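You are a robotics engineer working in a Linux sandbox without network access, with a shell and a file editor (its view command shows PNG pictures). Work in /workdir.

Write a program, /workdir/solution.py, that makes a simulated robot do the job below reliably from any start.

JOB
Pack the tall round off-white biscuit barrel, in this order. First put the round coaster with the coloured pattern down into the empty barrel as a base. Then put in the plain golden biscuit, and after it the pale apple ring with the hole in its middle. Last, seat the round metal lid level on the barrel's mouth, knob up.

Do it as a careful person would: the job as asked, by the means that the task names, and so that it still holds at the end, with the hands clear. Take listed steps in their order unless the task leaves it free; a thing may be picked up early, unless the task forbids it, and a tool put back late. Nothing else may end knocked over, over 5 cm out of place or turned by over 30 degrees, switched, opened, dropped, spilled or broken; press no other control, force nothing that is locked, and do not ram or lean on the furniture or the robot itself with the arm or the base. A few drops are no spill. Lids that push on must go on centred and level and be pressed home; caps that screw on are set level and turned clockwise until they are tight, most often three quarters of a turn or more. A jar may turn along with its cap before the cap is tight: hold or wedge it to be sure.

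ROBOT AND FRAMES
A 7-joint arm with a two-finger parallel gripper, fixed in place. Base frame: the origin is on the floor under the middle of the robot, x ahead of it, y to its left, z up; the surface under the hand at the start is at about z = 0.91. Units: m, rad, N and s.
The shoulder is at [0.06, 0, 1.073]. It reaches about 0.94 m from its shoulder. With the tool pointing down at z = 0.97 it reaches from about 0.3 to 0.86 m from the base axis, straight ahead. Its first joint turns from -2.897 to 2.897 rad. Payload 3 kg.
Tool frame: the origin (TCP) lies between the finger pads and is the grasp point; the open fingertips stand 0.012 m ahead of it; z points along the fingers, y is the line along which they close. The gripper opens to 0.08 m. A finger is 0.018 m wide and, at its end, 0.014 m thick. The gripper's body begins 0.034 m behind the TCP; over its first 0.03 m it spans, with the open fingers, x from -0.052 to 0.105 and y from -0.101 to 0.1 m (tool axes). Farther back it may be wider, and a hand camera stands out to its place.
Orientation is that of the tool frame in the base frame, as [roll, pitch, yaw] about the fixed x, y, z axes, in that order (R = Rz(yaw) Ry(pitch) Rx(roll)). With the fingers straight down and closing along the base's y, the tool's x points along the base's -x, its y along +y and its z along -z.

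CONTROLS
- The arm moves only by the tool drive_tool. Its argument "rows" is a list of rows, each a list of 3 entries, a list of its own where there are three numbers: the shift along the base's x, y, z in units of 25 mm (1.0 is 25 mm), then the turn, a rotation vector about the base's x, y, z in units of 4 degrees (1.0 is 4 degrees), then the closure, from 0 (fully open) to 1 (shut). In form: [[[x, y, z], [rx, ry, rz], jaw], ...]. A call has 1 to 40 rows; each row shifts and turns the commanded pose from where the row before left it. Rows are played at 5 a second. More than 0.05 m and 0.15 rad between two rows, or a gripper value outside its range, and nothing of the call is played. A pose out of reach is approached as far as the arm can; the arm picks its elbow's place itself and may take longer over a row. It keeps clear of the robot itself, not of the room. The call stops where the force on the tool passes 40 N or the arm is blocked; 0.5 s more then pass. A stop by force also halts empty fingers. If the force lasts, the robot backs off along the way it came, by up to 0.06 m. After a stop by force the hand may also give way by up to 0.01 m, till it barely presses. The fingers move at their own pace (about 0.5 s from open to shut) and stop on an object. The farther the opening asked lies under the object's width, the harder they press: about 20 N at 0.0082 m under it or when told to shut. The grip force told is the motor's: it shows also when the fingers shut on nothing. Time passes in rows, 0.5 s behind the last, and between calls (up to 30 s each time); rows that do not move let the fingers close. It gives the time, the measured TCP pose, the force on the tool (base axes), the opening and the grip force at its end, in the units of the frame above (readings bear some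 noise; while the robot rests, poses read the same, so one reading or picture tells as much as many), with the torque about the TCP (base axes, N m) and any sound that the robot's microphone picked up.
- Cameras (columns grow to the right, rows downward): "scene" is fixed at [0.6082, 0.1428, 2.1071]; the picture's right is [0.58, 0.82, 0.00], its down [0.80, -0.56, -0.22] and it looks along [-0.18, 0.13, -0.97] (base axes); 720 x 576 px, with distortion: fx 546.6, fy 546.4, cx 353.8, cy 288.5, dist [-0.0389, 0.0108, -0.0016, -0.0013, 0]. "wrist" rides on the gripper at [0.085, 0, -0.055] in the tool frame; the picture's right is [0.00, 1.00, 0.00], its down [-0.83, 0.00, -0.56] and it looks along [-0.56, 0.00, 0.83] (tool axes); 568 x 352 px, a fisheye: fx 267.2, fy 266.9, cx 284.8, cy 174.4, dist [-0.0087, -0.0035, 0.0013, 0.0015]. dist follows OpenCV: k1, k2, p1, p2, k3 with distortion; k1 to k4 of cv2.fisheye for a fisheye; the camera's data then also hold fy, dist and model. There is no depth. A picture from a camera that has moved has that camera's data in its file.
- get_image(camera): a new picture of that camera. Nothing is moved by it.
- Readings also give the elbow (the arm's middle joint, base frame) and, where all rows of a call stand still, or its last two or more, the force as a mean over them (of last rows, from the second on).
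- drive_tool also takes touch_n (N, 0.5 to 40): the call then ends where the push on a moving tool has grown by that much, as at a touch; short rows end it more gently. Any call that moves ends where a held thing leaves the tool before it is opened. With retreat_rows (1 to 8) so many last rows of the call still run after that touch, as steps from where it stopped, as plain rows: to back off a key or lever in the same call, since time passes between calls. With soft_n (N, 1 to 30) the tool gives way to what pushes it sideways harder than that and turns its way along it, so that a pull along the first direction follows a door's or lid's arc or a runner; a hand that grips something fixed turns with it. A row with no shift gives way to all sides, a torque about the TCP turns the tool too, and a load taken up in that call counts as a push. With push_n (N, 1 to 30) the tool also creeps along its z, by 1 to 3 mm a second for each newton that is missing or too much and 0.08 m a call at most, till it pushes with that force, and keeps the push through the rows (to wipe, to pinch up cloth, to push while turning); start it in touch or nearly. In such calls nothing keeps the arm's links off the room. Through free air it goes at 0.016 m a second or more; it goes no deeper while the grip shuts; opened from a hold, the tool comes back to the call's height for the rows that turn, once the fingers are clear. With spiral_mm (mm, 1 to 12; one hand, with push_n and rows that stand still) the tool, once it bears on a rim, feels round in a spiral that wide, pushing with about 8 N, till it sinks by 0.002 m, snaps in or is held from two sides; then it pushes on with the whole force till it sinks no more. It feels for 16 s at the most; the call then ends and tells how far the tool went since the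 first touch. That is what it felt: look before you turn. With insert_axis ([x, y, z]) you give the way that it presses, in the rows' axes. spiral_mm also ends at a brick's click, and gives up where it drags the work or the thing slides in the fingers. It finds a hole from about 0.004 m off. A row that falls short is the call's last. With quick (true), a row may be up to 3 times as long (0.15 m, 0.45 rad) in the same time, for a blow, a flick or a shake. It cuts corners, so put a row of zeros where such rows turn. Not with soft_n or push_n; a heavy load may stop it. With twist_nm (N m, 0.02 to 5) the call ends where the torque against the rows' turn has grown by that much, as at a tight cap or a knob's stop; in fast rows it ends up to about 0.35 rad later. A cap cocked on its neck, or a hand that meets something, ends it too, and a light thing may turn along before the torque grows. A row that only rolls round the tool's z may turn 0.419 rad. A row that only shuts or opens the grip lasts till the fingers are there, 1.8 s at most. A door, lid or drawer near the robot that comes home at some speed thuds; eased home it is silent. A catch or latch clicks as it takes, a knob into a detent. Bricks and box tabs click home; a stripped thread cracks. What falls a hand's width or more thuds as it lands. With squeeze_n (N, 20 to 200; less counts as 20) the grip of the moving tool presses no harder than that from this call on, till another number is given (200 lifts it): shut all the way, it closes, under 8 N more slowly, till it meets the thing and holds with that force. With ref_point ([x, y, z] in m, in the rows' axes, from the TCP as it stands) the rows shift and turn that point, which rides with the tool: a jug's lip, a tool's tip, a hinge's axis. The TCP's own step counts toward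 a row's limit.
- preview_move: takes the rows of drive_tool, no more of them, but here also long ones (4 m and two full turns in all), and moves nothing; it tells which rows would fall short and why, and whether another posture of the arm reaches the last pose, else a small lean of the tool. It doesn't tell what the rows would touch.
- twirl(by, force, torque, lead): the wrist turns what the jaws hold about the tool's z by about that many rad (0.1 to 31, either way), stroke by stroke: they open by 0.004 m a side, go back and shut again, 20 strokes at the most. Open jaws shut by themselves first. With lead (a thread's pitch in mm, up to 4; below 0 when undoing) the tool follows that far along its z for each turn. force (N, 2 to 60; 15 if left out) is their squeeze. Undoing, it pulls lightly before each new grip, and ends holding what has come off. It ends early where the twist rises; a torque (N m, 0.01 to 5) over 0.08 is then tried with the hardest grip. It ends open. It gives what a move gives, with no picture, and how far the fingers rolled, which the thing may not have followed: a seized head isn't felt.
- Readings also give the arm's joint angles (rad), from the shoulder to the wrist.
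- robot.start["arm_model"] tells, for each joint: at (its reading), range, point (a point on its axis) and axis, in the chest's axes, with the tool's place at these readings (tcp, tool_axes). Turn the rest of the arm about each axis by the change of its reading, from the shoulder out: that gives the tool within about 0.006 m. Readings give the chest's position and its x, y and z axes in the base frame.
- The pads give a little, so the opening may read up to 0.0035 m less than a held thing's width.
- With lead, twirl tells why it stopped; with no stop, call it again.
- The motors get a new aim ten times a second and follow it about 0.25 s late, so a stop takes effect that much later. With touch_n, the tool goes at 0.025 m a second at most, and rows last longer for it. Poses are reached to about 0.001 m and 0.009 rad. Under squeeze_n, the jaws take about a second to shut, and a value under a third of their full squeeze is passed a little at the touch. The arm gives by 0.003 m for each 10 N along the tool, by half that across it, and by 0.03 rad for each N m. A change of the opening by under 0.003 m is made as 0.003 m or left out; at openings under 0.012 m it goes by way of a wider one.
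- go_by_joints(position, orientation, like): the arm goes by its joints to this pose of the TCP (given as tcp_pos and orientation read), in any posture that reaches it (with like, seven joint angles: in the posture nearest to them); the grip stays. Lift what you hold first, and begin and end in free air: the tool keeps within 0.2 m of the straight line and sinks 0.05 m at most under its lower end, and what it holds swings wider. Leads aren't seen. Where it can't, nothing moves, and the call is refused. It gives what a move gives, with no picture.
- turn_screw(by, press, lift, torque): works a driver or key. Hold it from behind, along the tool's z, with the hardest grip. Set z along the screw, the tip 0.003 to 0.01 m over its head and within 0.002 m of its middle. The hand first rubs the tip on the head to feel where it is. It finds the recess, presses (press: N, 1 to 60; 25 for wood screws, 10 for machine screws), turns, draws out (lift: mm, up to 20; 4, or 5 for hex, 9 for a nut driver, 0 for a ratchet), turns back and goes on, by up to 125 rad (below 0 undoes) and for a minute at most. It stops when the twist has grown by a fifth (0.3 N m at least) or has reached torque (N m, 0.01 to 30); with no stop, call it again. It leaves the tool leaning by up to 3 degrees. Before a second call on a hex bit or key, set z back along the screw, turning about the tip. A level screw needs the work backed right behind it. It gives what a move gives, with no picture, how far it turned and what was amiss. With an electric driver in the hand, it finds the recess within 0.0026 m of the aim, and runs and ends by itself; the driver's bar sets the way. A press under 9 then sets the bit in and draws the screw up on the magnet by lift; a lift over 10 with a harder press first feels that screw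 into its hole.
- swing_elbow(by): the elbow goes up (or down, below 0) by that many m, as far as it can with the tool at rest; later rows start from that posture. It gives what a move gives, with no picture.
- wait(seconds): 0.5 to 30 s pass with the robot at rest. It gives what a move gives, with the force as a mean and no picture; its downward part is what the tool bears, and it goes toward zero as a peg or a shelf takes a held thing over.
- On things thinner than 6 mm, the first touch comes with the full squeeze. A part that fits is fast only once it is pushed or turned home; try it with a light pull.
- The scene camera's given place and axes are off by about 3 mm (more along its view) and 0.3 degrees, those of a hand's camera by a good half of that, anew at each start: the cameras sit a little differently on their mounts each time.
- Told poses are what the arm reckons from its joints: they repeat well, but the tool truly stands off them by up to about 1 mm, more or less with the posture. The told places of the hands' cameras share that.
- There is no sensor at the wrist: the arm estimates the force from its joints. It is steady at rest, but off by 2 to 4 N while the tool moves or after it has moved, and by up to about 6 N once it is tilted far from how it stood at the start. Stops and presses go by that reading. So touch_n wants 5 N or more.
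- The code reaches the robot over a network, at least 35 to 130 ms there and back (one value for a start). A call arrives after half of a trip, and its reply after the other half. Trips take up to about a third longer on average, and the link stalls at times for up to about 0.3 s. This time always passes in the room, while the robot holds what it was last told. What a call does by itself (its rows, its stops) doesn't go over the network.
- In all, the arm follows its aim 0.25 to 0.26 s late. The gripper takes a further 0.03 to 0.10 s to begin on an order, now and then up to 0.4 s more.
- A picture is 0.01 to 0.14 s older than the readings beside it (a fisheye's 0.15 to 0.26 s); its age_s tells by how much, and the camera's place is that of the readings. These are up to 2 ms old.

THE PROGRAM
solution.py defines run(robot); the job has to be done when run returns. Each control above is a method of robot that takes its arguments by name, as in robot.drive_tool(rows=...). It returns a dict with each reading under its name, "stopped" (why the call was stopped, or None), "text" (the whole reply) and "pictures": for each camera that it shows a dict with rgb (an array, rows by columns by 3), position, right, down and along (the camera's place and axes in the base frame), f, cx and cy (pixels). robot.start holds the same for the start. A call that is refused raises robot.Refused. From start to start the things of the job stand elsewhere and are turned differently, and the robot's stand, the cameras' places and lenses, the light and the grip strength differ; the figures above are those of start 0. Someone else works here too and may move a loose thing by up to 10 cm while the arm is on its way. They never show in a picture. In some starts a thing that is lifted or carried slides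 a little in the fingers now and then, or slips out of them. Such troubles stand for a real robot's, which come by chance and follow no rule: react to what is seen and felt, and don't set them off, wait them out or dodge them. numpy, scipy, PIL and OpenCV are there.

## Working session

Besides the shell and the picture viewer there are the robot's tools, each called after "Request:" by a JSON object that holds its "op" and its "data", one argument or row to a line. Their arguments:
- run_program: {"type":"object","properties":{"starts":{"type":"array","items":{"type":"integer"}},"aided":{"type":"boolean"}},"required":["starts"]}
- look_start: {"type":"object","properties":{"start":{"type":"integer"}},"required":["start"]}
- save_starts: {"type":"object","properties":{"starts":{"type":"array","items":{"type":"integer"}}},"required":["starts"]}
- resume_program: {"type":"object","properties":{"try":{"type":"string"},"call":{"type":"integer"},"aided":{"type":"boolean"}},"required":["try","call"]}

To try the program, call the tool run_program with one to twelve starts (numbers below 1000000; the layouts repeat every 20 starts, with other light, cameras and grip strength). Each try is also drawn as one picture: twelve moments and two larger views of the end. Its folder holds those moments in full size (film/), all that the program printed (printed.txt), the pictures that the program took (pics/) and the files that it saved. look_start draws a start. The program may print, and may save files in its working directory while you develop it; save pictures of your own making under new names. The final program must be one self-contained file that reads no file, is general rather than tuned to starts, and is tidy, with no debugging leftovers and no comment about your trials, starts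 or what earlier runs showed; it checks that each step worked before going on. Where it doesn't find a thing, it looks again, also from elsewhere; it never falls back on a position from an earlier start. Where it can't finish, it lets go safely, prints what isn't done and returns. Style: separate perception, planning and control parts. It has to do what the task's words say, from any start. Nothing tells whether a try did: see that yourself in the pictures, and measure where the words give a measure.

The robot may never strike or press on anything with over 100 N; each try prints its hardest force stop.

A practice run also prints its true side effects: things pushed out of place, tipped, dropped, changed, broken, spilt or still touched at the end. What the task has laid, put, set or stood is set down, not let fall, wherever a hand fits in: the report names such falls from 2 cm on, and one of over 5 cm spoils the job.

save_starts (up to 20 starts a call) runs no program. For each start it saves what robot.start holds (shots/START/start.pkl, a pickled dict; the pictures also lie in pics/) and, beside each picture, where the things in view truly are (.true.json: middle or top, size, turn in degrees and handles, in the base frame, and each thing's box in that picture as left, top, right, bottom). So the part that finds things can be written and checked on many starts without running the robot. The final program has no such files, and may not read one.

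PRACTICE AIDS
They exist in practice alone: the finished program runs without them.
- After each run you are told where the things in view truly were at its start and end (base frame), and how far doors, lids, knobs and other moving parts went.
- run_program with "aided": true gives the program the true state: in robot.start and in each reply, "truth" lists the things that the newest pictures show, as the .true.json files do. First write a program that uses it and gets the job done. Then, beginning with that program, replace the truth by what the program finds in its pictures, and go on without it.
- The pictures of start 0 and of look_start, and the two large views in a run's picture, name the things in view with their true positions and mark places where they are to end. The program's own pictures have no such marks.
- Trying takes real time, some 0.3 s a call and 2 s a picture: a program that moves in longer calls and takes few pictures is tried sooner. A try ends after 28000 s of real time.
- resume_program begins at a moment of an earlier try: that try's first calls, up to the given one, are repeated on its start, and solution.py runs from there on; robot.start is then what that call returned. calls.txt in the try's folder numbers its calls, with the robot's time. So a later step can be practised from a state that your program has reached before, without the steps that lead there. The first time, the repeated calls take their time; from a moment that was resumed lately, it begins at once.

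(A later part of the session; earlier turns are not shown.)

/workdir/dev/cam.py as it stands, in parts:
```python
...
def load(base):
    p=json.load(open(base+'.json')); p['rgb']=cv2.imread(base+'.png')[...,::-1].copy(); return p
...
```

```bash
cd /workdir; cat dev/p1.py; cat dev/cam.py; cat dev/kin.py
```

```text
# =============================================================================
# Perception
# =============================================================================

CELL = 0.002


@dataclass(frozen=True)
class Edge:
    """The counter's front edge: a line `distance` from the base's axis."""
    angle: float
    distance: float

    @property
    def inward(self):
        return bearing(self.angle)

    @property
    def left(self):
        return bearing(self.angle + np.pi / 2)

    def depth(self, points):
        return np.asarray(points) @ self.inward - self.distance

    def side(self, points):
        return np.asarray(points) @ self.left

    def point(self, depth, side, z=COUNTER_Z):
        depth, side = np.broadcast_arrays(depth, side)
        return ((self.distance + depth)[..., None] * self.inward
                + side[..., None] * self.left + z * UP)


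class View:
    """One picture, read at places in the room.

    Colours are logarithmic (lightness, red-green, yellow-blue), so that
    differences do not depend on exposure or colour cast.
    """

    def __init__(self, picture):
        self.position = np.array(picture["position"], float)
        u, _, vt = np.linalg.svd([picture["right"], picture["down"], picture["along"]])
        self.axes = u @ vt
        self.focal = np.array([picture["f"], picture.get("fy", picture["f"])])
        self.middle = np.array([picture["cx"], picture["cy"]])
        self.lens = np.array(picture.get("dist", np.zeros(5)), float)
        self.fisheye = picture.get("model") == "fisheye"
        rgb = cv2.GaussianBlur(np.asarray(picture["rgb"], np.float32), (0, 0), 0.7)
        r, g, b = np.moveaxis(np.log(rgb + 8), -1, 0)
        self.colours = np.dstack([(r + g + b) / 3, r - g, (r + g) / 2 - b])
        self.clear = np.ones(r.shape, np.uint8)
        if self.fisheye:
            rows, columns = np.indices(r.shape)
            self.clear[np.hypot(columns - self.middle[0], rows - self.middle[1])
                       > 0.49 * r.shape[1]] = 0

    def project(self, points):
        x, y, z = np.moveaxis((np.asarray(points) - self.position) @ self.axes.T, -1, 0)
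        if self.fisheye:
            r = np.hypot(x, y) + 1e-12
            theta = np.minimum(np.arctan2(r, z), 1.5)
            scale = theta * np.polyval([*self.lens[::-1], 1], theta ** 2) / r
            plane = np.stack([x * scale, y * scale], -1)
        else:
            k1, k2, p1, p2, k3 = self.lens
            x, y = (np.clip(v / np.maximum(z, 1e-3), -1.5, 1.5) for v in (x, y))
            r2 = x * x + y * y
            scale = np.polyval([k3, k2, k1, 1], r2)
            plane = np.stack([x * scale + 2 * p1 * x * y + p2 * (r2 + 2 * x * x),
                              y * scale + p1 * (r2 + 2 * y * y) + 2 * p2 * x * y], -1)
        return plane * self.focal + self.middle

    def read_pixels(self, pixels):
        """Colours at the pixels, and whether each is in clear view."""
        shape = pixels.shape[:-1]
        grid = pixels.reshape(shape[0], -1, 2).astype(np.float32)
        colours = cv2.remap(self.colours, grid, None, cv2.INTER_LINEAR,
                            borderMode=cv2.BORDER_REPLICATE)
        clear = cv2.remap(self.clear, grid, None, cv2.INTER_NEAREST)
        return colours.reshape(*shape, 3), clear.reshape(shape) > 0

    def read(self, points):
        return self.read_pixels(self.project(points))

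    def hide(self, points, margin=3):
        """Leave out the part of the picture that a convex body covers."""
        hull = cv2.convexHull(np.round(self.project(points)).astype(np.int32))
        cv2.fillConvexPoly(self.clear, hull, 0)
        cv2.polylines(self.clear, [hull], True, 0, 2 * margin)

    def hide_hand(self, pose, width):
        for sign in (-1, 1):
            inner = width / 2
            tip = box_corners((-0.010, 0.010), (sign * inner, sign * (inner + 0.014)),
                              (-0.008, FINGERTIP))
            root = box_corners((-0.011, 0.011), (sign * (inner + 0.008), sign * (inner + 0.028)),
                               (-0.040, -0.024))
            self.hide(pose.carry(np.vstack([tip, root])))
        for y in np.arange(-0.11, 0.11, 0.02):
            self.hide(pose.carry(box_corners((-0.03, 0.02), (y, y + 0.02), (-0.07, -0.034))))


def circle(centre, radius, count=72):
    """Points on level circles; `radius` may be an array, which adds a first axis."""
    spokes = bearing(np.arange(count) * 2 * np.pi / count)
    return np.asarray(centre) + np.asarray(radius)[..., None, None] * spokes


def colour_slopes(colours, blur=1.0):
    """Per cell of a map: size of the colour gradient and its doubled direction."""
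    d0 = ndimage.gaussian_filter(colours, (blur, blur, 0), (1, 0, 0))
    d1 = ndimage.gaussian_filter(colours, (blur, blur, 0), (0, 1, 0))
    doubled = ((d0 + 1j * d1) ** 2).sum(-1)
    return np.sqrt(np.abs(doubled)), doubled / (np.abs(doubled) + 1e-12)


def find_edge(view):
    """The counter's front edge: plain and light beyond it, busy or dark before it."""
    step = 2 * CELL
    x, y = np.meshgrid(np.arange(-0.2, 1.1, step), np.arange(-1.0, 1.0, step), indexing="ij")
    colours, clear = view.read(np.dstack([x, y, np.full_like(x, COUNTER_Z)]))
    slope, _ = colour_slopes(colours)
    smooth = clear & (slope < 0.03) & (np.hypot(x, y) < 1.0)
    if not smooth.any():
        return None
    plain = smooth & (colours[..., 0] > np.percentile(colours[smooth, 0], 85) - 0.6)
    maps = np.dstack([plain, clear & ~plain, clear * np.minimum(slope / 0.08, 1)]).astype(np.float32)
    distances, sides = np.arange(0.25, 0.85, step), np.arange(-0.5, 0.5, 2 * step)
    best, best_score = None, 0.15
    for angle in np.radians(np.arange(-80, 80, 0.5)):
        places = Edge(angle, 0.0).point(distances[:, None], sides)
        cells = ((places[..., 1::-1] - [y[0, 0], x[0, 0]]) / step).astype(np.float32)
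        beyond, before, border = np.moveaxis(cv2.remap(maps, cells, None, cv2.INTER_LINEAR), -1, 0)
        score = (beyond[8:] * before[:-8] * border[4:-4]).mean(1)
        if score.max() > best_score:
            best, best_score = Edge(angle, distances[score.argmax() + 4]), score.max()
    return best and (fit_edge(view, best, 0.0, 0.4) or best)


def fit_outline(view, outline, values, reach, priors=None):
    """Move a modelled outline onto the colour steps in the picture.

    `outline(values)` gives its points and the direction across it at each;
    `reach` is how far off it may be. Returns the values, the share of the
    visible outline that lies on a step, and the share that is visible.
    """
    values = start = np.array(values, float)
    stiffness = np.zeros(len(values)) if priors is None else 1 / np.array(priors) ** 2
    for span in (reach, reach / 2, 0.003, 0.002):
        points, across = outline(values)
        pixels = view.project(points)
        along = view.project(points + 1e-4 * np.cross(UP, across)) - pixels
        normals = along[:, ::-1] * [1, -1] / np.linalg.norm(along, axis=1, keepdims=True)
        per_metre = np.abs(((view.project(points + 1e-4 * across) - pixels) * normals).sum(1)) / 1e-4
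        window = np.maximum(span * per_metre, 1.5)
        offsets = np.arange(-np.ceil(window.max()) - 3, np.ceil(window.max()) + 3.1, 0.5)
        colours, clear = view.read_pixels(pixels[:, None] + offsets[:, None] * normals[:, None])
        steps = np.linalg.norm(ndimage.gaussian_filter(colours, (0.7, 1.6, 0), (0, 1, 0)), axis=-1)
        clear = ndimage.minimum_filter1d(clear, 7, axis=1)
        seen = clear[:, len(offsets) // 2]
        merit = np.sqrt(steps) * clear * np.exp(-0.5 * (offsets / window[:, None]) ** 2)
        merit[:, 1:-1] *= (steps[:, 1:-1] >= steps[:, :-2]) & (steps[:, 1:-1] >= steps[:, 2:])
        peak = merit[:, 1:-1].argmax(1) + 1
        before, top, after = (steps[np.arange(len(peak)), peak + k] for k in (-1, 0, 1))
        found = offsets[peak] + np.clip(0.25 * (after - before) / (2 * top - before - after + 1e-9), -0.5, 0.5)
        trust = seen * np.clip(top / 0.012 - 0.3, 0, 1)
        if (trust > 0).sum() < 12:
            return values, 0.0, seen.mean()
        slopes = np.stack([((view.project(outline(values + 1e-4 * unit)[0]) - pixels) * normals).sum(1)
                           for unit in np.eye(len(values))], 1) / 1e-4
        change = np.zeros(len(values))
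        for scale in (1.0, 0.6, 0.4, 0.3, 0.3):
            weights = trust / (1 + ((found - slopes @ change) / np.maximum(scale * window, 0.6)) ** 2) ** 2
            normal = slopes.T @ (weights[:, None] * slopes) + np.diag(stiffness + 1.0)
            change = np.linalg.solve(normal, slopes.T @ (weights * found) + stiffness * (start - values))
        values = values + change
    on_step = np.abs(found - slopes @ change) < np.maximum(0.0012 * per_metre, 1.0)
    return values, float((trust * on_step).sum() / seen.sum()), float(seen.mean())


def fit_edge(view, edge, side, half_length):
    """The edge made exact round the given place along it, or None."""
    sides = np.linspace(-half_length, half_length, 120)

    def outline(values):
        return (edge.point(values[0] + values[1] * sides, side + sides),
                np.tile(edge.inward, (len(sides), 1)))

    (shift, slant), support, seen = fit_outline(view, outline, [0.0, 0.0], 0.015)
    if support * seen < 0.3:
        return None
    angle = edge.angle - np.arctan(slant)
    return Edge(angle, float(edge.point(shift, side) @ bearing(angle)))


def silhouette(view, shape, foot, count=96):
    """The outline that a camera sees of a thing standing at `foot`."""
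    spokes = circle(np.zeros(3), 1.0, count)
    facing = spokes @ (view.position - foot) > shape.radius
    if shape is BARREL:
        radii, heights = shape.radius - BARREL_WALL * facing, np.full(count, shape.high)
    else:
        radii, heights = np.full(count, shape.radius), np.where(facing, shape.low, shape.high)
    return radii[:, None] * spokes + heights[:, None] * UP, spokes


def fit_thing(view, shape, foot, reach=0.008):
    """The thing's foot made exact, with the outline's support and visible share."""
    points, spokes = silhouette(view, shape, foot)

    def outline(values):
        return at_height(values, foot[2]) + points + values[2] * spokes, spokes

    values, support, seen = fit_outline(view, outline, [foot[0], foot[1], 0.0], reach,
                                        priors=[1.0, 1.0, 0.0003])
    return at_height(values, foot[2]), support, seen, values[2]


def round_places(view, shape, middle, edge, half_depth, half_side, count):
    """Feet at which an outline of the thing's size stands out most, best first."""
    pad = shape.radius + 0.01
    depths = edge.depth(middle) + np.arange(-half_depth - pad, half_depth + pad, CELL)
    sides = edge.side(middle) + np.arange(-half_side - pad, half_side + pad, CELL)
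    places = edge.point(depths[:, None], sides, middle[2] + shape.high)
    colours, clear = view.read(places)
    slope, direction = colour_slopes(colours)
    field = direction * slope / (slope + 0.02) * ndimage.minimum_filter(clear, 5)
    span = np.arange(-int(pad / CELL), int(pad / CELL) + 1) * CELL
    offsets = span[:, None] + 1j * span
    band = np.exp(-0.5 * ((np.abs(offsets) - shape.radius) / CELL) ** 2)
    kernel = band * np.exp(2j * np.angle(offsets)) / band.sum()
    score = sum(cv2.filter2D(part(field).astype(np.float32), -1, part(kernel).astype(np.float32),
                             borderType=cv2.BORDER_CONSTANT) for part in (np.real, np.imag))
    peaks = (score == ndimage.maximum_filter(score, 9)) & (score > 0.1) & (depths[:, None] > -0.01)
    order = np.argsort(-score[peaks])[:count]
    return [at_height(place, middle[2]) for place in places[peaks][order]]


def median_colour(view, points):
    colours, clear = view.read(points)
    return np.median(colours[clear], axis=0) if clear.sum() > 8 else np.full(3, np.nan)


def appearance(view, shape, foot, edge):
    """A thing's colour against the counter round it, and how varied it is."""
    top = foot + shape.high * UP
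    around = circle(at_height(foot, COUNTER_Z), shape.radius + np.array([0.015, 0.025, 0.035]))
    counter = median_colour(view, around[edge.depth(around) > 0.005])
    if shape is BARREL:
        face = circle(at_height(foot, BARREL_FLOOR_Z), np.linspace(0.01, 0.066, 8)).reshape(-1, 3)
        share = (top[2] - BARREL_FLOOR_Z) / (view.position[2] - BARREL_FLOOR_Z)
        at_mouth = face + share * (view.position - face)
        face = face[np.linalg.norm(at_mouth - top, axis=1) < shape.radius - 0.008]
    else:
        face = circle(top, shape.radius * np.linspace(0.45, 0.85, 5)).reshape(-1, 3)
    if len(face) < 20:
        return np.full(3, np.nan), np.nan, np.nan
    colours, clear = view.read(face)
    if clear.sum() < 20:
        return np.full(3, np.nan), np.nan, np.nan
    colour = np.median(colours[clear], axis=0)
    variety = np.median(np.linalg.norm(colours[clear] - colour, axis=1))
    core = median_colour(view, circle(top, np.array([0.002, 0.004]), 12))
    return colour - counter, variety, np.linalg.norm(core - colour)


import numpy as np, cv2, json, pickle
class Camera:
    def __init__(s,pic):
        s.rgb=pic.get('rgb'); s.pos=np.array(pic['position'],float)
        A=np.array([pic['right'],pic['down'],pic['along']],float)
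        u,_,vt=np.linalg.svd(A); s.A=u@vt
        s.f=np.array([pic['f'],pic.get('fy',pic['f'])]); s.c=np.array([pic['cx'],pic['cy']])
        s.d=np.array(pic.get('dist',[0]*5),float); s.fish=pic.get('model')=='fisheye'
    def project(s,P):
        q=(np.asarray(P,float)-s.pos)@s.A.T
        if s.fish:
            r=np.hypot(q[...,0],q[...,1])+1e-12; t=np.arctan2(r,q[...,2]); t2=t*t
            k=s.d; m=q[...,:2]*(t*(1+t2*(k[0]+t2*(k[1]+t2*(k[2]+t2*k[3]))))/r)[...,None]
        else:
            x=q[...,0]/q[...,2]; y=q[...,1]/q[...,2]; r2=x*x+y*y; k1,k2,p1,p2,k3=s.d
            g=1+r2*(k1+r2*(k2+r2*k3))
            m=np.stack([x*g+2*p1*x*y+p2*(r2+2*x*x),y*g+p1*(r2+2*y*y)+2*p2*x*y],-1)
        return m*s.f+s.c
    def ray(s,uv):
        uv=np.asarray(uv,float).reshape(-1,1,2); K=np.array([[s.f[0],0,s.c[0]],[0,s.f[1],s.c[1]],[0,0,1]])
        m=(cv2.fisheye.undistortPoints(uv,K,s.d) if s.fish else cv2.undistortPoints(uv,K,s.d)).reshape(-1,2)
        d=np.c_[m,np.ones(len(m))]@s.A
        return d/np.linalg.norm(d,axis=1,keepdims=True)
    def hit(s,uv,z):
        d=s.ray(uv); return s.pos+d*((z-s.pos[2])/d[:,2])[:,None]
def load(base):
    p=json.load(open(base+'.json')); p['rgb']=cv2.imread(base+'.png')[...,::-1].copy(); return p
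def start(i): return pickle.load(open(f'/workdir/shots/{i}/start.pkl','rb'))
def true(i):
    T={}
    for c in ('scene','wrist'):
        for t in json.load(open(f'/workdir/shots/{i}/pics/000_{c}.true.json'))['things']: T[t['name']]=t
    return T
import numpy as np
from scipy.spatial.transform import Rotation as Rot
from scipy.optimize import least_squares
def rot(axis,a):
    x,y,z=axis; K=np.array([[0,-z,y],[z,0,-x],[-y,x,0]]); return np.eye(3)+np.sin(a)*K+(1-np.cos(a))*K@K
class Kin:
    def __init__(s,start):
        m=start['arm_model']; C=np.array(start['chest axes']).T; o=np.array(start['chest position'])
        s.q0=np.array(m['at']); s.lim=np.array(m['range'])
        s.pt=np.array(m['point'])@C.T+o; ax=np.array(m['axis'])@C.T; s.ax=ax/np.linalg.norm(ax,axis=1,keepdims=True)
        s.tcp=C@np.array(m['tcp'])+o; u,_,vt=np.linalg.svd(C@np.array(m['tool_axes']).T); s.R=u@vt
    def fk(s,q):
        R=np.eye(3); t=np.zeros(3); pts=[];axs=[]
        for k in range(7):
            p=R@s.pt[k]+t; a=R@s.ax[k]; pts.append(p); axs.append(a)
            Q=rot(a,q[k]-s.q0[k]); R=Q@R; t=Q@(t-p)+p
        return R@s.tcp+t,R@s.R,np.array(pts),np.array(axs)
    def ik(s,p,R,seed,pref=None,w=0.02,margin=0.1):
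        pref=seed if pref is None else pref
        def f(q):
            a,b,_,_=s.fk(q)
            return np.r_[(a-p)*10,Rot.from_matrix(b@R.T).as_rotvec()*2,w*(q-pref)]
        lo,hi=s.lim[:,0]+margin,s.lim[:,1]-margin
        r=least_squares(f,np.clip(seed,lo+1e-3,hi-1e-3),bounds=(lo,hi))
        return r.x,np.linalg.norm(r.fun[:6])
```

```bash
cd /workdir; cat dev/lib0.py; cat dev/e5.py; cat dev/show.sh; cat dev/mont.py; cat dev/t2.py
```

```text
import numpy as np, cv2
from scipy.spatial.transform import Rotation as Rot
DOWN=np.diag([-1.,1,-1])
def Rz(a): return Rot.from_euler('z',a).as_matrix()
def Ry(a): return Rot.from_euler('y',a).as_matrix()
def Rx(a): return Rot.from_euler('x',a).as_matrix()
def hand(heading,lean=0.,roll=0.):
    "lean>0: fingers point outward along the heading"
    return Rz(heading)@Ry(-lean)@Rx(roll)@DOWN
class Arm:
    def __init__(s,robot):
        s.r=robot; s.jaw=0.; s.take(robot.start)
    def take(s,rep):
        s.rep=rep
        if 'tcp_pos' in rep:
            s.p=np.array(rep['tcp_pos']); s.R=Rot.from_euler('xyz',rep['orientation']).as_matrix()
        return rep
    def rows(s,p0,R0,p,R,step,turn,jaw):
        d=np.array(p)-p0; w=Rot.from_matrix(R@R0.T).as_rotvec()
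        n=max(1,int(np.ceil(max(np.linalg.norm(d)/step,np.linalg.norm(w)/turn))))
        return [[list(d/n/0.025),list(np.degrees(w)/n/4),jaw] for _ in range(n)]
    def move(s,p,R=None,step=0.04,turn=0.13,jaw=None,tag='',**kw):
        R=s.R if R is None else R
        if jaw is not None: s.jaw=jaw
        rows=s.rows(s.p,s.R,p,R,step,turn,s.jaw)
        while rows:
            rep=s.take(s.r.drive_tool(rows=rows[:40],**kw)); rows=rows[40:]
            if rep['stopped']: break
        s.log(tag,np.array(p)); return rep
    def grip(s,jaw,n=4,tag='grip',**kw):
        s.jaw=jaw
        rep=s.take(s.r.drive_tool(rows=[[[0,0,0],[0,0,0],jaw]]*n,**kw)); s.log(tag); return rep
    def log(s,tag,p=None):
        r=s.rep
        print(f"[{r['time_s']:.1f}] {tag} p={s.p} err={None if p is None else np.round(s.p-p,4)} o={r['orientation']} F={r['force']} w={r['width']} g={r['gripper_force']} stop={r['stopped']} q={r['joint angles']}")
        print('     ',[l for l in r['text'].split(chr(10)) if not l.startswith(('time_s','tcp_pos','orient','force','torque','width','gripper_f','joint','elbow','chest','stop'))])
    def pic(s,cam='wrist'):
        rep=s.r.get_image(camera=cam)
        return rep
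def truth(rep):
    t=rep['truth']
    if isinstance(t,dict): t=t.get('things',t)
    return {x['name']:x for x in t}
def run(robot):
    a=Arm(robot); a.jaw=1
    def get(n):
        for cam in ('wrist','scene'):
            t=truth(a.pic(cam))
            if n in t: print(t[n]); return np.array(t[n]['centre'])
    k=np.array([0.686,0.016]); al=np.radians(AL); u=UU
    R=hand(np.pi/2,0,-al)
    a.move([k[0]+u,k[1]-0.01,1.19],R,tag='carry')
    a.move([k[0]+u,k[1]-0.01,1.12],step=0.015,tag='in')
    a.move([k[0]+u,k[1]-0.01,1.05],step=0.004,tag='in',touch_n=5)
    a.move(a.p+[0,0,0.004],tag='off')
    get('biscuit barrel')
    a.grip(0.6,4)
    a.move(a.p+[0,0,0.05],tag='out')
    a.move([k[0]-0.02,k[1],1.14],hand(0,0.0),tag='out')
    get('coaster'); get('biscuit barrel')
#!/bin/bash
sed -e 's/ q=.*//' -e "s/'size.*'yaw'//" -e 's/; the commanded pose.*//' -e 's/ err=.*o=/ o=/' $1/printed.txt | grep -v -e '^      \[\]' -e "^      \['mean force[^,]*,[^,]*,[^,]*$" | cut -c1-220
import sys
from PIL import Image, ImageDraw
out=sys.argv[1]; cols=int(sys.argv[2]); sc=float(sys.argv[3]); fs=sys.argv[4:]
ims=[Image.open(f).convert('RGB') for f in fs]
ims=[i.resize((int(i.width*sc),int(i.height*sc)),Image.LANCZOS) for i in ims]
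w=max(i.width for i in ims); h=max(i.height for i in ims)
im=Image.new('RGB',(w*cols,h*((len(ims)+cols-1)//cols)))
for k,i in enumerate(ims):
    ImageDraw.Draw(i).text((3,3),'/'.join(fs[k].split('/')[-3:]),fill=(0,255,255))
    im.paste(i,((k%cols)*w,(k//cols)*h))
im.save(out)
import pickle,numpy as np
np.set_printoptions(precision=2,suppress=True,linewidth=200)
D=pickle.load(open('d1.pkl','rb'))
for cam in 'sw':
  for n in ('barrel','lid','coaster','biscuit','apple ring'):
    d=[x for x in D if x[1]==cam and x[2]==n]
    tr={}
    for x in d:
        if x[4]<0.015 and x[0] not in tr: tr[x[0]]=x
    t=list(tr.values())
    F=np.array([[x[3],x[4]*1000,x[5],x[6],x[7]*1000,*x[8],x[9],x[10]] for x in t])
    print(cam,n,len(t),'missing',sorted(set(range(60))-set(tr)),'nan',np.isnan(F).any(1).sum())
    print('   rank err sup seen dr L a b var core'); 
    for p in (0,10,50,90,100): print('   ',p,np.nanpercentile(F,p,axis=0))
    fa=sorted([x for x in d if x[4]>0.015 and x[6]>0.5 and x[5]>0.45],key=lambda x:-x[5])
    for x in fa[:3]: print('     false',x[0],np.array([x[3],x[4]*1000,x[5],x[6],x[7]*1000,*x[8],x[9],x[10]]))
```

View /workdir/start0/pics/000_scene.png

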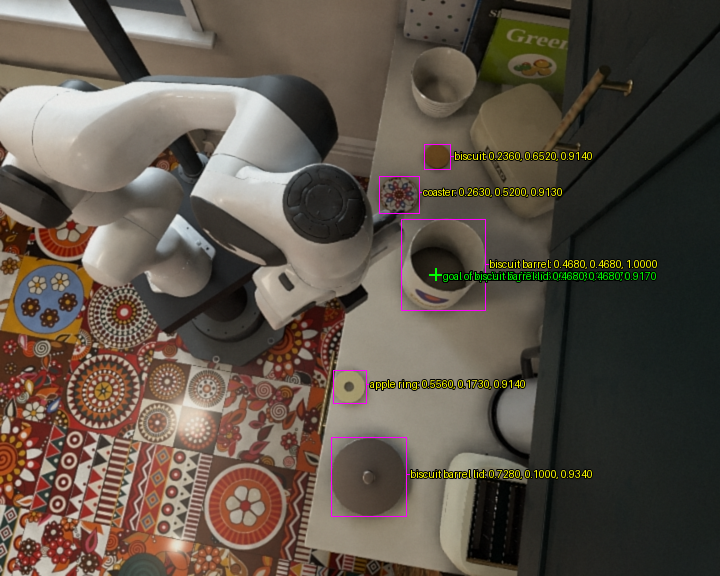

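View /workdir/start0/pics/000_wrist.png

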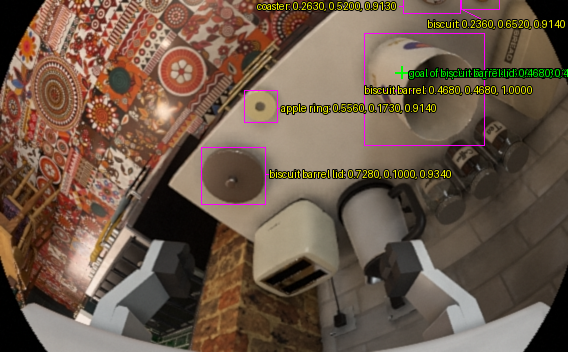

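```bash
cd /workdir; cat dev/t1.py; cat dev/e3.py dev/e4.py; ls runs/005_start1 runs/005_start1/pics; cat shots/1/pics/000_scene.true.json | python3 -c "import json,sys; d=json.load(sys.stdin); [print(t) for t in d['things']]"; nproc
```

```text
import sys,pickle,time
exec(open('p0.py').read()+open('p1.py').read())
from cam import start,true
np.set_printoptions(precision=2,suppress=True,linewidth=200)
N={BARREL:'biscuit barrel',LID:'biscuit barrel lid',COASTER:'coaster',BISCUIT:'biscuit',RING:'apple ring'}
E=pickle.load(open('edges.pkl','rb'))
data=[]
for i in range(60):
    s=start(i); T=true(i)
    v=View(s['pictures']['scene']); w=View(s['pictures']['wrist'])
    w.hide_hand(Pose.from_axes(s['tcp_pos'],Rotation.from_euler('xyz',s['orientation']).as_matrix()),s['width'])
    e=find_edge(v); e2=find_edge(w)
    f=lambda e:e and '(%.1f %.3f)'%(np.degrees(e.angle-E[i%20][0]),e.distance-E[i%20][1])
    print(i,f(e),f(e2),end='; ')
    for cam,vv in (('s',v),('w',w)):
      for sh in THINGS:
        tp=np.array(T[N[sh]]['centre'])
        for k,p in enumerate(round_places(vv,sh,e.point(0.17,0.),e,0.2,0.7,6)):
            q,sup,seen,dr=fit_thing(vv,sh,p)
            data.append((i,cam,sh.name,k,gap(q,tp),sup,seen,dr,*appearance(vv,sh,q,e),q-tp))
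pickle.dump(data,open('d1.pkl','wb'))
def run(robot):
    a=Arm(robot)
    def get(n):
        for cam in ('wrist','scene'):
            t=truth(a.pic(cam))
            if n in t: print(t[n]); return np.array(t[n]['centre'])
    def over(n,z,R):
        b=get(n)
        for i in range(4):
            a.move([b[0],b[1],z],R,tag='over')
            b2=get(n)
            if np.linalg.norm(b2-b)<0.003: return b2
            b=b2
    b=get('biscuit')
    a.move([b[0]-0.02,b[1],1.15],hand(0),tag='over')
    a.move([b[0]-0.02,b[1],1.03],hand(0),tag='over')
    b=over('biscuit',0.945,hand(0))
    a.move([b[0],b[1],0.924],hand(0),step=0.004,tag='down',touch_n=5)
    get('biscuit')
    a.grip(1,6,squeeze_n=20)
    a.move(a.p+[0,0,0.03],step=0.01,tag='lift')
    get('biscuit')
    a.move([b[0],b[1],1.13],tag='lift')
    k=get('biscuit barrel')
    a.move([k[0]-0.05,k[1],1.125],hand(0),tag='carry')
    k=over('biscuit barrel',1.118,hand(0))
    a.move([k[0],k[1],1.08],hand(0),step=0.01,tag='in')
    a.move([k[0],k[1],1.059],hand(0),step=0.004,tag='in',touch_n=5)
    a.pic()
    a.grip(0.0,4)
    get('biscuit')
    a.move([k[0],k[1],1.12],hand(0,0.1),step=0.02,tag='out')
    a.move([k[0]-0.15,k[1],1.14],hand(0,0.1),tag='out')
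    get('biscuit')
    l=get('biscuit barrel lid')
    a.move([l[0]-0.03,l[1],1.1],hand(0,0.2),tag='over')
    l=over('biscuit barrel lid',0.99,hand(0,0.2))
    a.move([l[0],l[1],0.94],hand(0,0.2),step=0.004,tag='touch',touch_n=5)
    a.move(a.p+[0,0,0.002],tag='off')
    a.pic()
    a.grip(1,6,squeeze_n=200)
    z=a.p[2]
    a.move(a.p+[0,0,0.03],step=0.01,tag='lift')
    get('biscuit barrel lid')
    if a.rep['width']<0.01: return
    a.move([l[0],l[1],z+0.19],tag='lift')
    k=get('biscuit barrel')
    a.move([k[0]-0.05,k[1]-0.15,z+0.19],tag='carry')
    a.pic()
    a.move([k[0],k[1],z+0.19],tag='carry')
    get('biscuit barrel lid')
    a.move([k[0],k[1],z+0.14],tag='seat',step=0.003,touch_n=6)
    get('biscuit barrel lid')
    a.move(a.p+[0,0,-0.03],tag='seat',step=0.003,touch_n=15)
    get('biscuit barrel lid')
    a.grip(0,4)
    a.move(a.p+[-0.02,0,0.04],tag='off')
    a.move(a.p+[-0.15,0,0.0],tag='off')
    get('biscuit barrel lid')
def getter(a):
    def get(n):
        for cam in ('wrist','scene'):
            t=truth(a.pic(cam))
            if n in t: print(t[n]); return np.array(t[n]['centre'])
    return get
def run(robot):
    a=Arm(robot); get=getter(a); D=0.48
    c=get('coaster')
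    a.move([c[0]-0.03,c[1],1.15],hand(0),tag='over')
    a.move([c[0]-0.03,c[1],1.0],hand(0),tag='over',jaw=0.7)
    while True:
        a.move([c[0]+0.018,c[1],0.945],tag='near')
        c2=get('coaster')
        if np.linalg.norm(c2-c)<0.003: break
        c=c2
    a.move([c[0]+0.018,c[1],0.92],tag='touch',step=0.003,touch_n=5)
    zt=a.p[2]
    a.move(a.p+[D+0.012-c[0],0,0],step=0.008,tag='drag',push_n=6)
    get('coaster')
    a.move(a.p+[0,0,0.02],tag='up',step=0.01)
    a.move(a.p+[0,0,0.07],tag='up',jaw=0.5)
    c=get('coaster')
    g=np.radians(35)
    R=hand(np.pi/2-g,0,-np.pi/2+0.05)
    print(R)
    z=R[:,2];x=R[:,0]
    p=c-0.036*z+0.010*x; p[2]=zt-0.012-0.003+0.004
    a.move(p-0.05*z+[0,0,0.15],hand(np.pi/2-g),tag='stage')
    a.move(p-0.05*z+[0,0,0.13],R,tag='roll')
    a.move(p-0.05*z,R,tag='low')
    get('coaster')
    a.move(p,R,step=0.005,tag='in',touch_n=8)
    get('coaster'); a.pic('scene')
    a.grip(1,5)
    get('coaster')
    a.move(a.p+[0,0,0.02],step=0.01,tag='lift')
    get('coaster')
    a.move(a.p+[0,0,0.25],tag='lift')
    al=np.radians(25)
    R=hand(np.pi/2,0,-al)
    a.move([a.p[0],a.p[1],1.21],R,tag='turn')
    k=get('biscuit barrel'); get('coaster')
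    u=-0.02
    a.move([k[0]-0.06,k[1],1.2],tag='carry')
    a.move([k[0]+u,k[1]-0.01,1.19],tag='carry')
    get('coaster')
    a.move([k[0]+u,k[1]-0.01,1.12],step=0.015,tag='in')
    a.move([k[0]+u,k[1]-0.01,1.06],step=0.004,tag='in',touch_n=5)
    a.move(a.p+[0,0,0.003],tag='off')
    get('coaster')
    a.grip(0.6,4)
    get('coaster')
    a.move(a.p+[0,0,0.05],tag='out')
    a.move([k[0]-0.02,k[1],1.14],hand(0,0.0),tag='out')
    get('coaster'); a.pic('scene')
runs/005_start1:
calls.txt
film
film.png
pics
printed.txt
solution.py

runs/005_start1/pics:
000_scene.json
000_scene.png
000_wrist.json
000_wrist.png
001_wrist.json
001_wrist.png
004_wrist.json
004_wrist.png
007_wrist.json
007_wrist.png
009_wrist.json
009_wrist.png
013_wrist.json
013_wrist.png
015_wrist.json
015_wrist.png
017_wrist.json
017_wrist.png
020_wrist.json
020_wrist.png
023_wrist.json
023_wrist.png
026_wrist.json
026_wrist.png
029_wrist.json
029_wrist.png
030_wrist.json
030_wrist.png
033_wrist.json
033_wrist.png
035_wrist.json
035_wrist.png
039_wrist.json
039_wrist.png
042_wrist.json
042_wrist.png
045_wrist.json
045_wrist.png
047_wrist.json
047_wrist.png
049_wrist.json
049_wrist.png
052_wrist.json
052_wrist.png
054_wrist.json
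054_wrist.png
059_wrist.json
059_wrist.png
{'name': 'coaster', 'centre': [0.601, 0.208, 0.913], 'size': [0.092, 0.092, 0.006], 'yaw': 140.0, 'tilt': 0, 'foot_top_z': [0.91, 0.916], 'box': [472, 282, 518, 328]}
{'name': 'biscuit barrel', 'centre': [0.686, 0.016, 1.0], 'size': [0.148, 0.148, 0.18], 'yaw': 7.0, 'tilt': 0, 'foot_top_z': [0.91, 1.09], 'box': [396, 347, 491, 437]}
{'name': 'biscuit', 'centre': [0.519, 0.358, 0.914], 'size': [0.062, 0.062, 0.008], 'yaw': 14.0, 'tilt': 0, 'foot_top_z': [0.91, 0.918], 'box': [521, 218, 552, 249]}
{'name': 'apple ring', 'centre': [0.526, -0.29, 0.914], 'size': [0.07, 0.067, 0.008], 'yaw': -136.0, 'tilt': 0, 'foot_top_z': [0.91, 0.918], 'box': [240, 379, 275, 415]}
{'name': 'biscuit barrel lid', 'centre': [0.618, -0.466, 0.934], 'size': [0.154, 0.154, 0.048], 'yaw': -41.0, 'tilt': 0, 'foot_top_z': [0.91, 0.958], 'handles': [[0.618, -0.466, 0.949]], 'box': [156, 444, 239, 528]}
2
```

```bash
cd /workdir; python3 dev/mont.py /tmp/m.png 4 0.8 runs/005_start1/pics/0{07,09,13,17,20,23,26,30,33,35,39,42,45,47,49,52,54,59}_wrist.png; bash dev/show.sh runs/005_start1 | head -80
```

```text
{'name': 'biscuit', 'centre': [0.519, 0.358, 0.914], : 14.0, 'tilt': 0, 'foot_top_z': [0.91, 0.918]}
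[3.3] over p=[0.4982 0.3577 1.1504] o=[-3.14, 0.0, 3.141] F=[0.4, -1.1, -0.7] w=0.0802 g=0.0 stop=None
[4.8] over p=[0.4989 0.3581 1.0296] o=[3.142, 0.0, 3.141] F=[0.2, -1.4, 0.0] w=0.0802 g=0.2 stop=None
{'name': 'biscuit', 'centre': [0.519, 0.358, 0.914], : 14.0, 'tilt': 0, 'foot_top_z': [0.91, 0.918]}
[6.2] over p=[0.5195 0.3585 0.945 ] o=[3.142, 0.0, 3.141] F=[-0.6, -1.9, -1.7] w=0.0802 g=0.0 stop=None
{'name': 'biscuit', 'centre': [0.519, 0.358, 0.914], : 14.0, 'tilt': 0, 'foot_top_z': [0.91, 0.918]}
[8.3] down p=[0.5191 0.3573 0.9243] o=[3.142, 0.0, 3.141] F=[-0.1, -0.7, 0.3] w=0.0802 g=0.0 stop=None
{'name': 'biscuit', 'centre': [0.519, 0.358, 0.914], : 14.0, 'tilt': 0, 'foot_top_z': [0.91, 0.918]}
[10.9] grip p=[0.5191 0.3572 0.9241] o=[3.142, 0.0, 3.141] F=[-0.2, -0.8, 0.2] w=0.0604 g=20.0 stop=None
[12.4] lift p=[0.519  0.3573 0.954 ] o=[3.142, 0.0, 3.141] F=[0.8, -1.6, -1.7] w=0.0604 g=20.1 stop=None
{'name': 'biscuit', 'centre': [0.519, 0.358, 0.944], : 14.0, 'tilt': 0, 'foot_top_z': [0.94, 0.948]}
[14.2] lift p=[0.5186 0.3573 1.1308] o=[-3.14, 0.0, 3.141] F=[-1.8, -0.4, -2.5] w=0.0604 g=19.2 stop=None
{'name': 'biscuit barrel', 'centre': [0.686, 0.016, 1.0], : 7.0, 'tilt': 0, 'foot_top_z': [0.91, 1.09]}
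[17.1] carry p=[0.6361 0.016  1.1244] o=[3.142, 0.0, 3.141] F=[-1.0, -0.7, 0.2] w=0.0604 g=19.5 stop=None
{'name': 'biscuit barrel', 'centre': [0.686, 0.016, 1.0], : 7.0, 'tilt': 0, 'foot_top_z': [0.91, 1.09]}
[18.3] over p=[0.6863 0.0165 1.1181] o=[3.142, 0.0, 3.141] F=[-0.9, -0.4, 0.1] w=0.0604 g=19.5 stop=None
{'name': 'biscuit barrel', 'centre': [0.686, 0.016, 1.0], : 7.0, 'tilt': 0, 'foot_top_z': [0.91, 1.09]}
[19.9] in p=[0.6859 0.0166 1.0798] o=[3.142, 0.0, 3.141] F=[1.0, -2.6, 0.2] w=0.0604 g=19.6 stop=None
[21.8] in p=[0.6856 0.0156 1.059 ] o=[3.142, 0.0, 3.141] F=[0.6, -2.5, 0.3] w=0.0604 g=19.5 stop=None
[23.6] grip p=[0.6856 0.0157 1.0592] o=[3.142, 0.0, 3.141] F=[0.6, -2.6, 0.4] w=0.0794 g=0.1 stop=None
      ['mean force: [0.63, -2.54, 0.37]', 'heard: thud']
{'name': 'biscuit', 'centre': [0.686, 0.016, 0.918], : 14.0, 'tilt': 0, 'foot_top_z': [0.914, 0.922]}
[25.3] out p=[0.6862 0.016  1.1197] o=[3.137, 0.098, -3.134] F=[-1.1, -2.3, -0.9] w=0.0794 g=0.1 stop=None
[26.8] out p=[0.536  0.0162 1.1394] o=[3.14, 0.106, 3.142] F=[0.6, -1.8, -0.9] w=0.0794 g=0.0 stop=None
{'name': 'biscuit', 'centre': [0.686, 0.016, 0.918], : 14.0, 'tilt': 0, 'foot_top_z': [0.914, 0.922]}
{'name': 'biscuit barrel lid', 'centre': [0.618, -0.466, 0.934], : -41.0, 'tilt': 0, 'foot_top_z': [0.91, 0.958], 'handles': [[0.618, -0.466, 0.949]]}
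[30.3] over p=[ 0.5885 -0.4664  1.1003] o=[-3.14, 0.192, 3.138] F=[0.4, -1.5, 0.6] w=0.0794 g=0.0 stop=None
{'name': 'biscuit barrel lid', 'centre': [0.618, -0.466, 0.934], : -41.0, 'tilt': 0, 'foot_top_z': [0.91, 0.958], 'handles': [[0.618, -0.466, 0.949]]}
[31.8] over p=[ 0.6175 -0.4665  0.9917] o=[-3.142, 0.201, -3.14] F=[0.6, -0.3, -0.1] w=0.0794 g=0.0 stop=None
{'name': 'biscuit barrel lid', 'centre': [0.618, -0.466, 0.934], : -41.0, 'tilt': 0, 'foot_top_z': [0.91, 0.958], 'handles': [[0.618, -0.466, 0.949]]}
[35.1] touch p=[ 0.6175 -0.4663  0.9498] o=[-3.142, 0.201, -3.138] F=[0.9, -0.3, -0.2] w=0.0794 g=0.0 stop=stopped in row 13: the force on the tool changed by as much as was asked
[36.0] off p=[ 0.6174 -0.4663  0.9525] o=[-3.142, 0.203, -3.138] F=[1.1, -0.7, -1.9] w=0.0794 g=0.2 stop=None
[38.4] grip p=[ 0.6174 -0.4663  0.9523] o=[-3.142, 0.203, 3.136] F=[0.5, -0.6, 0.2] w=0.0251 g=33.4 stop=None
[39.9] lift p=[ 0.6174 -0.4657  0.9822] o=[-3.142, 0.202, 3.134] F=[0.1, -2.2, -2.4] w=0.0251 g=32.9 stop=None
{'name': 'biscuit barrel lid', 'centre': [0.618, -0.466, 0.964], : -41.0, 'tilt': 0, 'foot_top_z': [0.94, 0.988], 'handles': [[0.618, -0.466, 0.979]]}
[41.8] lift p=[ 0.6181 -0.4664  1.1406] o=[3.14, 0.199, 3.135] F=[0.9, -2.0, -1.1] w=0.0251 g=33.3 stop=None
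{'name': 'biscuit barrel', 'centre': [0.686, 0.016, 1.0], : 7.0, 'tilt': 0, 'foot_top_z': [0.91, 1.09]}
[44.7] carry p=[ 0.636  -0.1341  1.1438] o=[-3.14, 0.204, 3.141] F=[0.3, -0.6, -1.0] w=0.0251 g=32.6 stop=None
[46.3] carry p=[0.6859 0.0162 1.1417] o=[-3.138, 0.203, 3.14] F=[0.8, -2.3, 0.9] w=0.0247 g=33.1 stop=None
{'name': 'biscuit barrel lid', 'centre': [0.686, 0.017, 1.117], : -44.0, 'tilt': 0, 'foot_top_z': [1.093, 1.141], 'handles': [[0.686, 0.017, 1.132]]}
[48.6] seat p=[0.686  0.0156 1.1306] o=[-3.14, 0.204, 3.141] F=[-0.8, -2.1, 1.3] w=0.0243 g=32.6 stop=stopped in row 7: the force on the tool changed by as much as was asked
{'name': 'biscuit barrel lid', 'centre': [0.687, 0.016, 1.106], : -44.0, 'tilt': 0, 'foot_top_z': [1.082, 1.13], 'handles': [[0.687, 0.016, 1.121]]}
[50.4] seat p=[0.686  0.0156 1.1306] o=[-3.14, 0.204, 3.141] F=[-0.7, -1.6, 1.7] w=0.0243 g=33.0 stop=stopped in row 5: the force on the tool changed by as much as was asked
{'name': 'biscuit barrel lid', 'centre': [0.687, 0.016, 1.106], : -44.0, 'tilt': 0, 'foot_top_z': [1.082, 1.13], 'handles': [[0.687, 0.016, 1.121]]}
[52.6] grip p=[0.686  0.0156 1.1306] o=[-3.14, 0.204, 3.141] F=[-0.1, -1.6, 1.1] w=0.0798 g=0.1 stop=None
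[53.6] off p=[0.6657 0.0151 1.17  ] o=[-3.14, 0.204, 3.141] F=[1.2, -2.1, -1.7] w=0.0798 g=0.0 stop=None
[55.1] off p=[0.5157 0.0154 1.1695] o=[-3.14, 0.206, 3.141] F=[1.1, -1.2, -1.2] w=0.0798 g=0.1 stop=None
{'name': 'biscuit barrel lid', 'centre': [0.687, 0.016, 1.106], : -44.0, 'tilt': 0, 'foot_top_z': [1.082, 1.13], 'handles': [[0.687, 0.016, 1.121]]}
```

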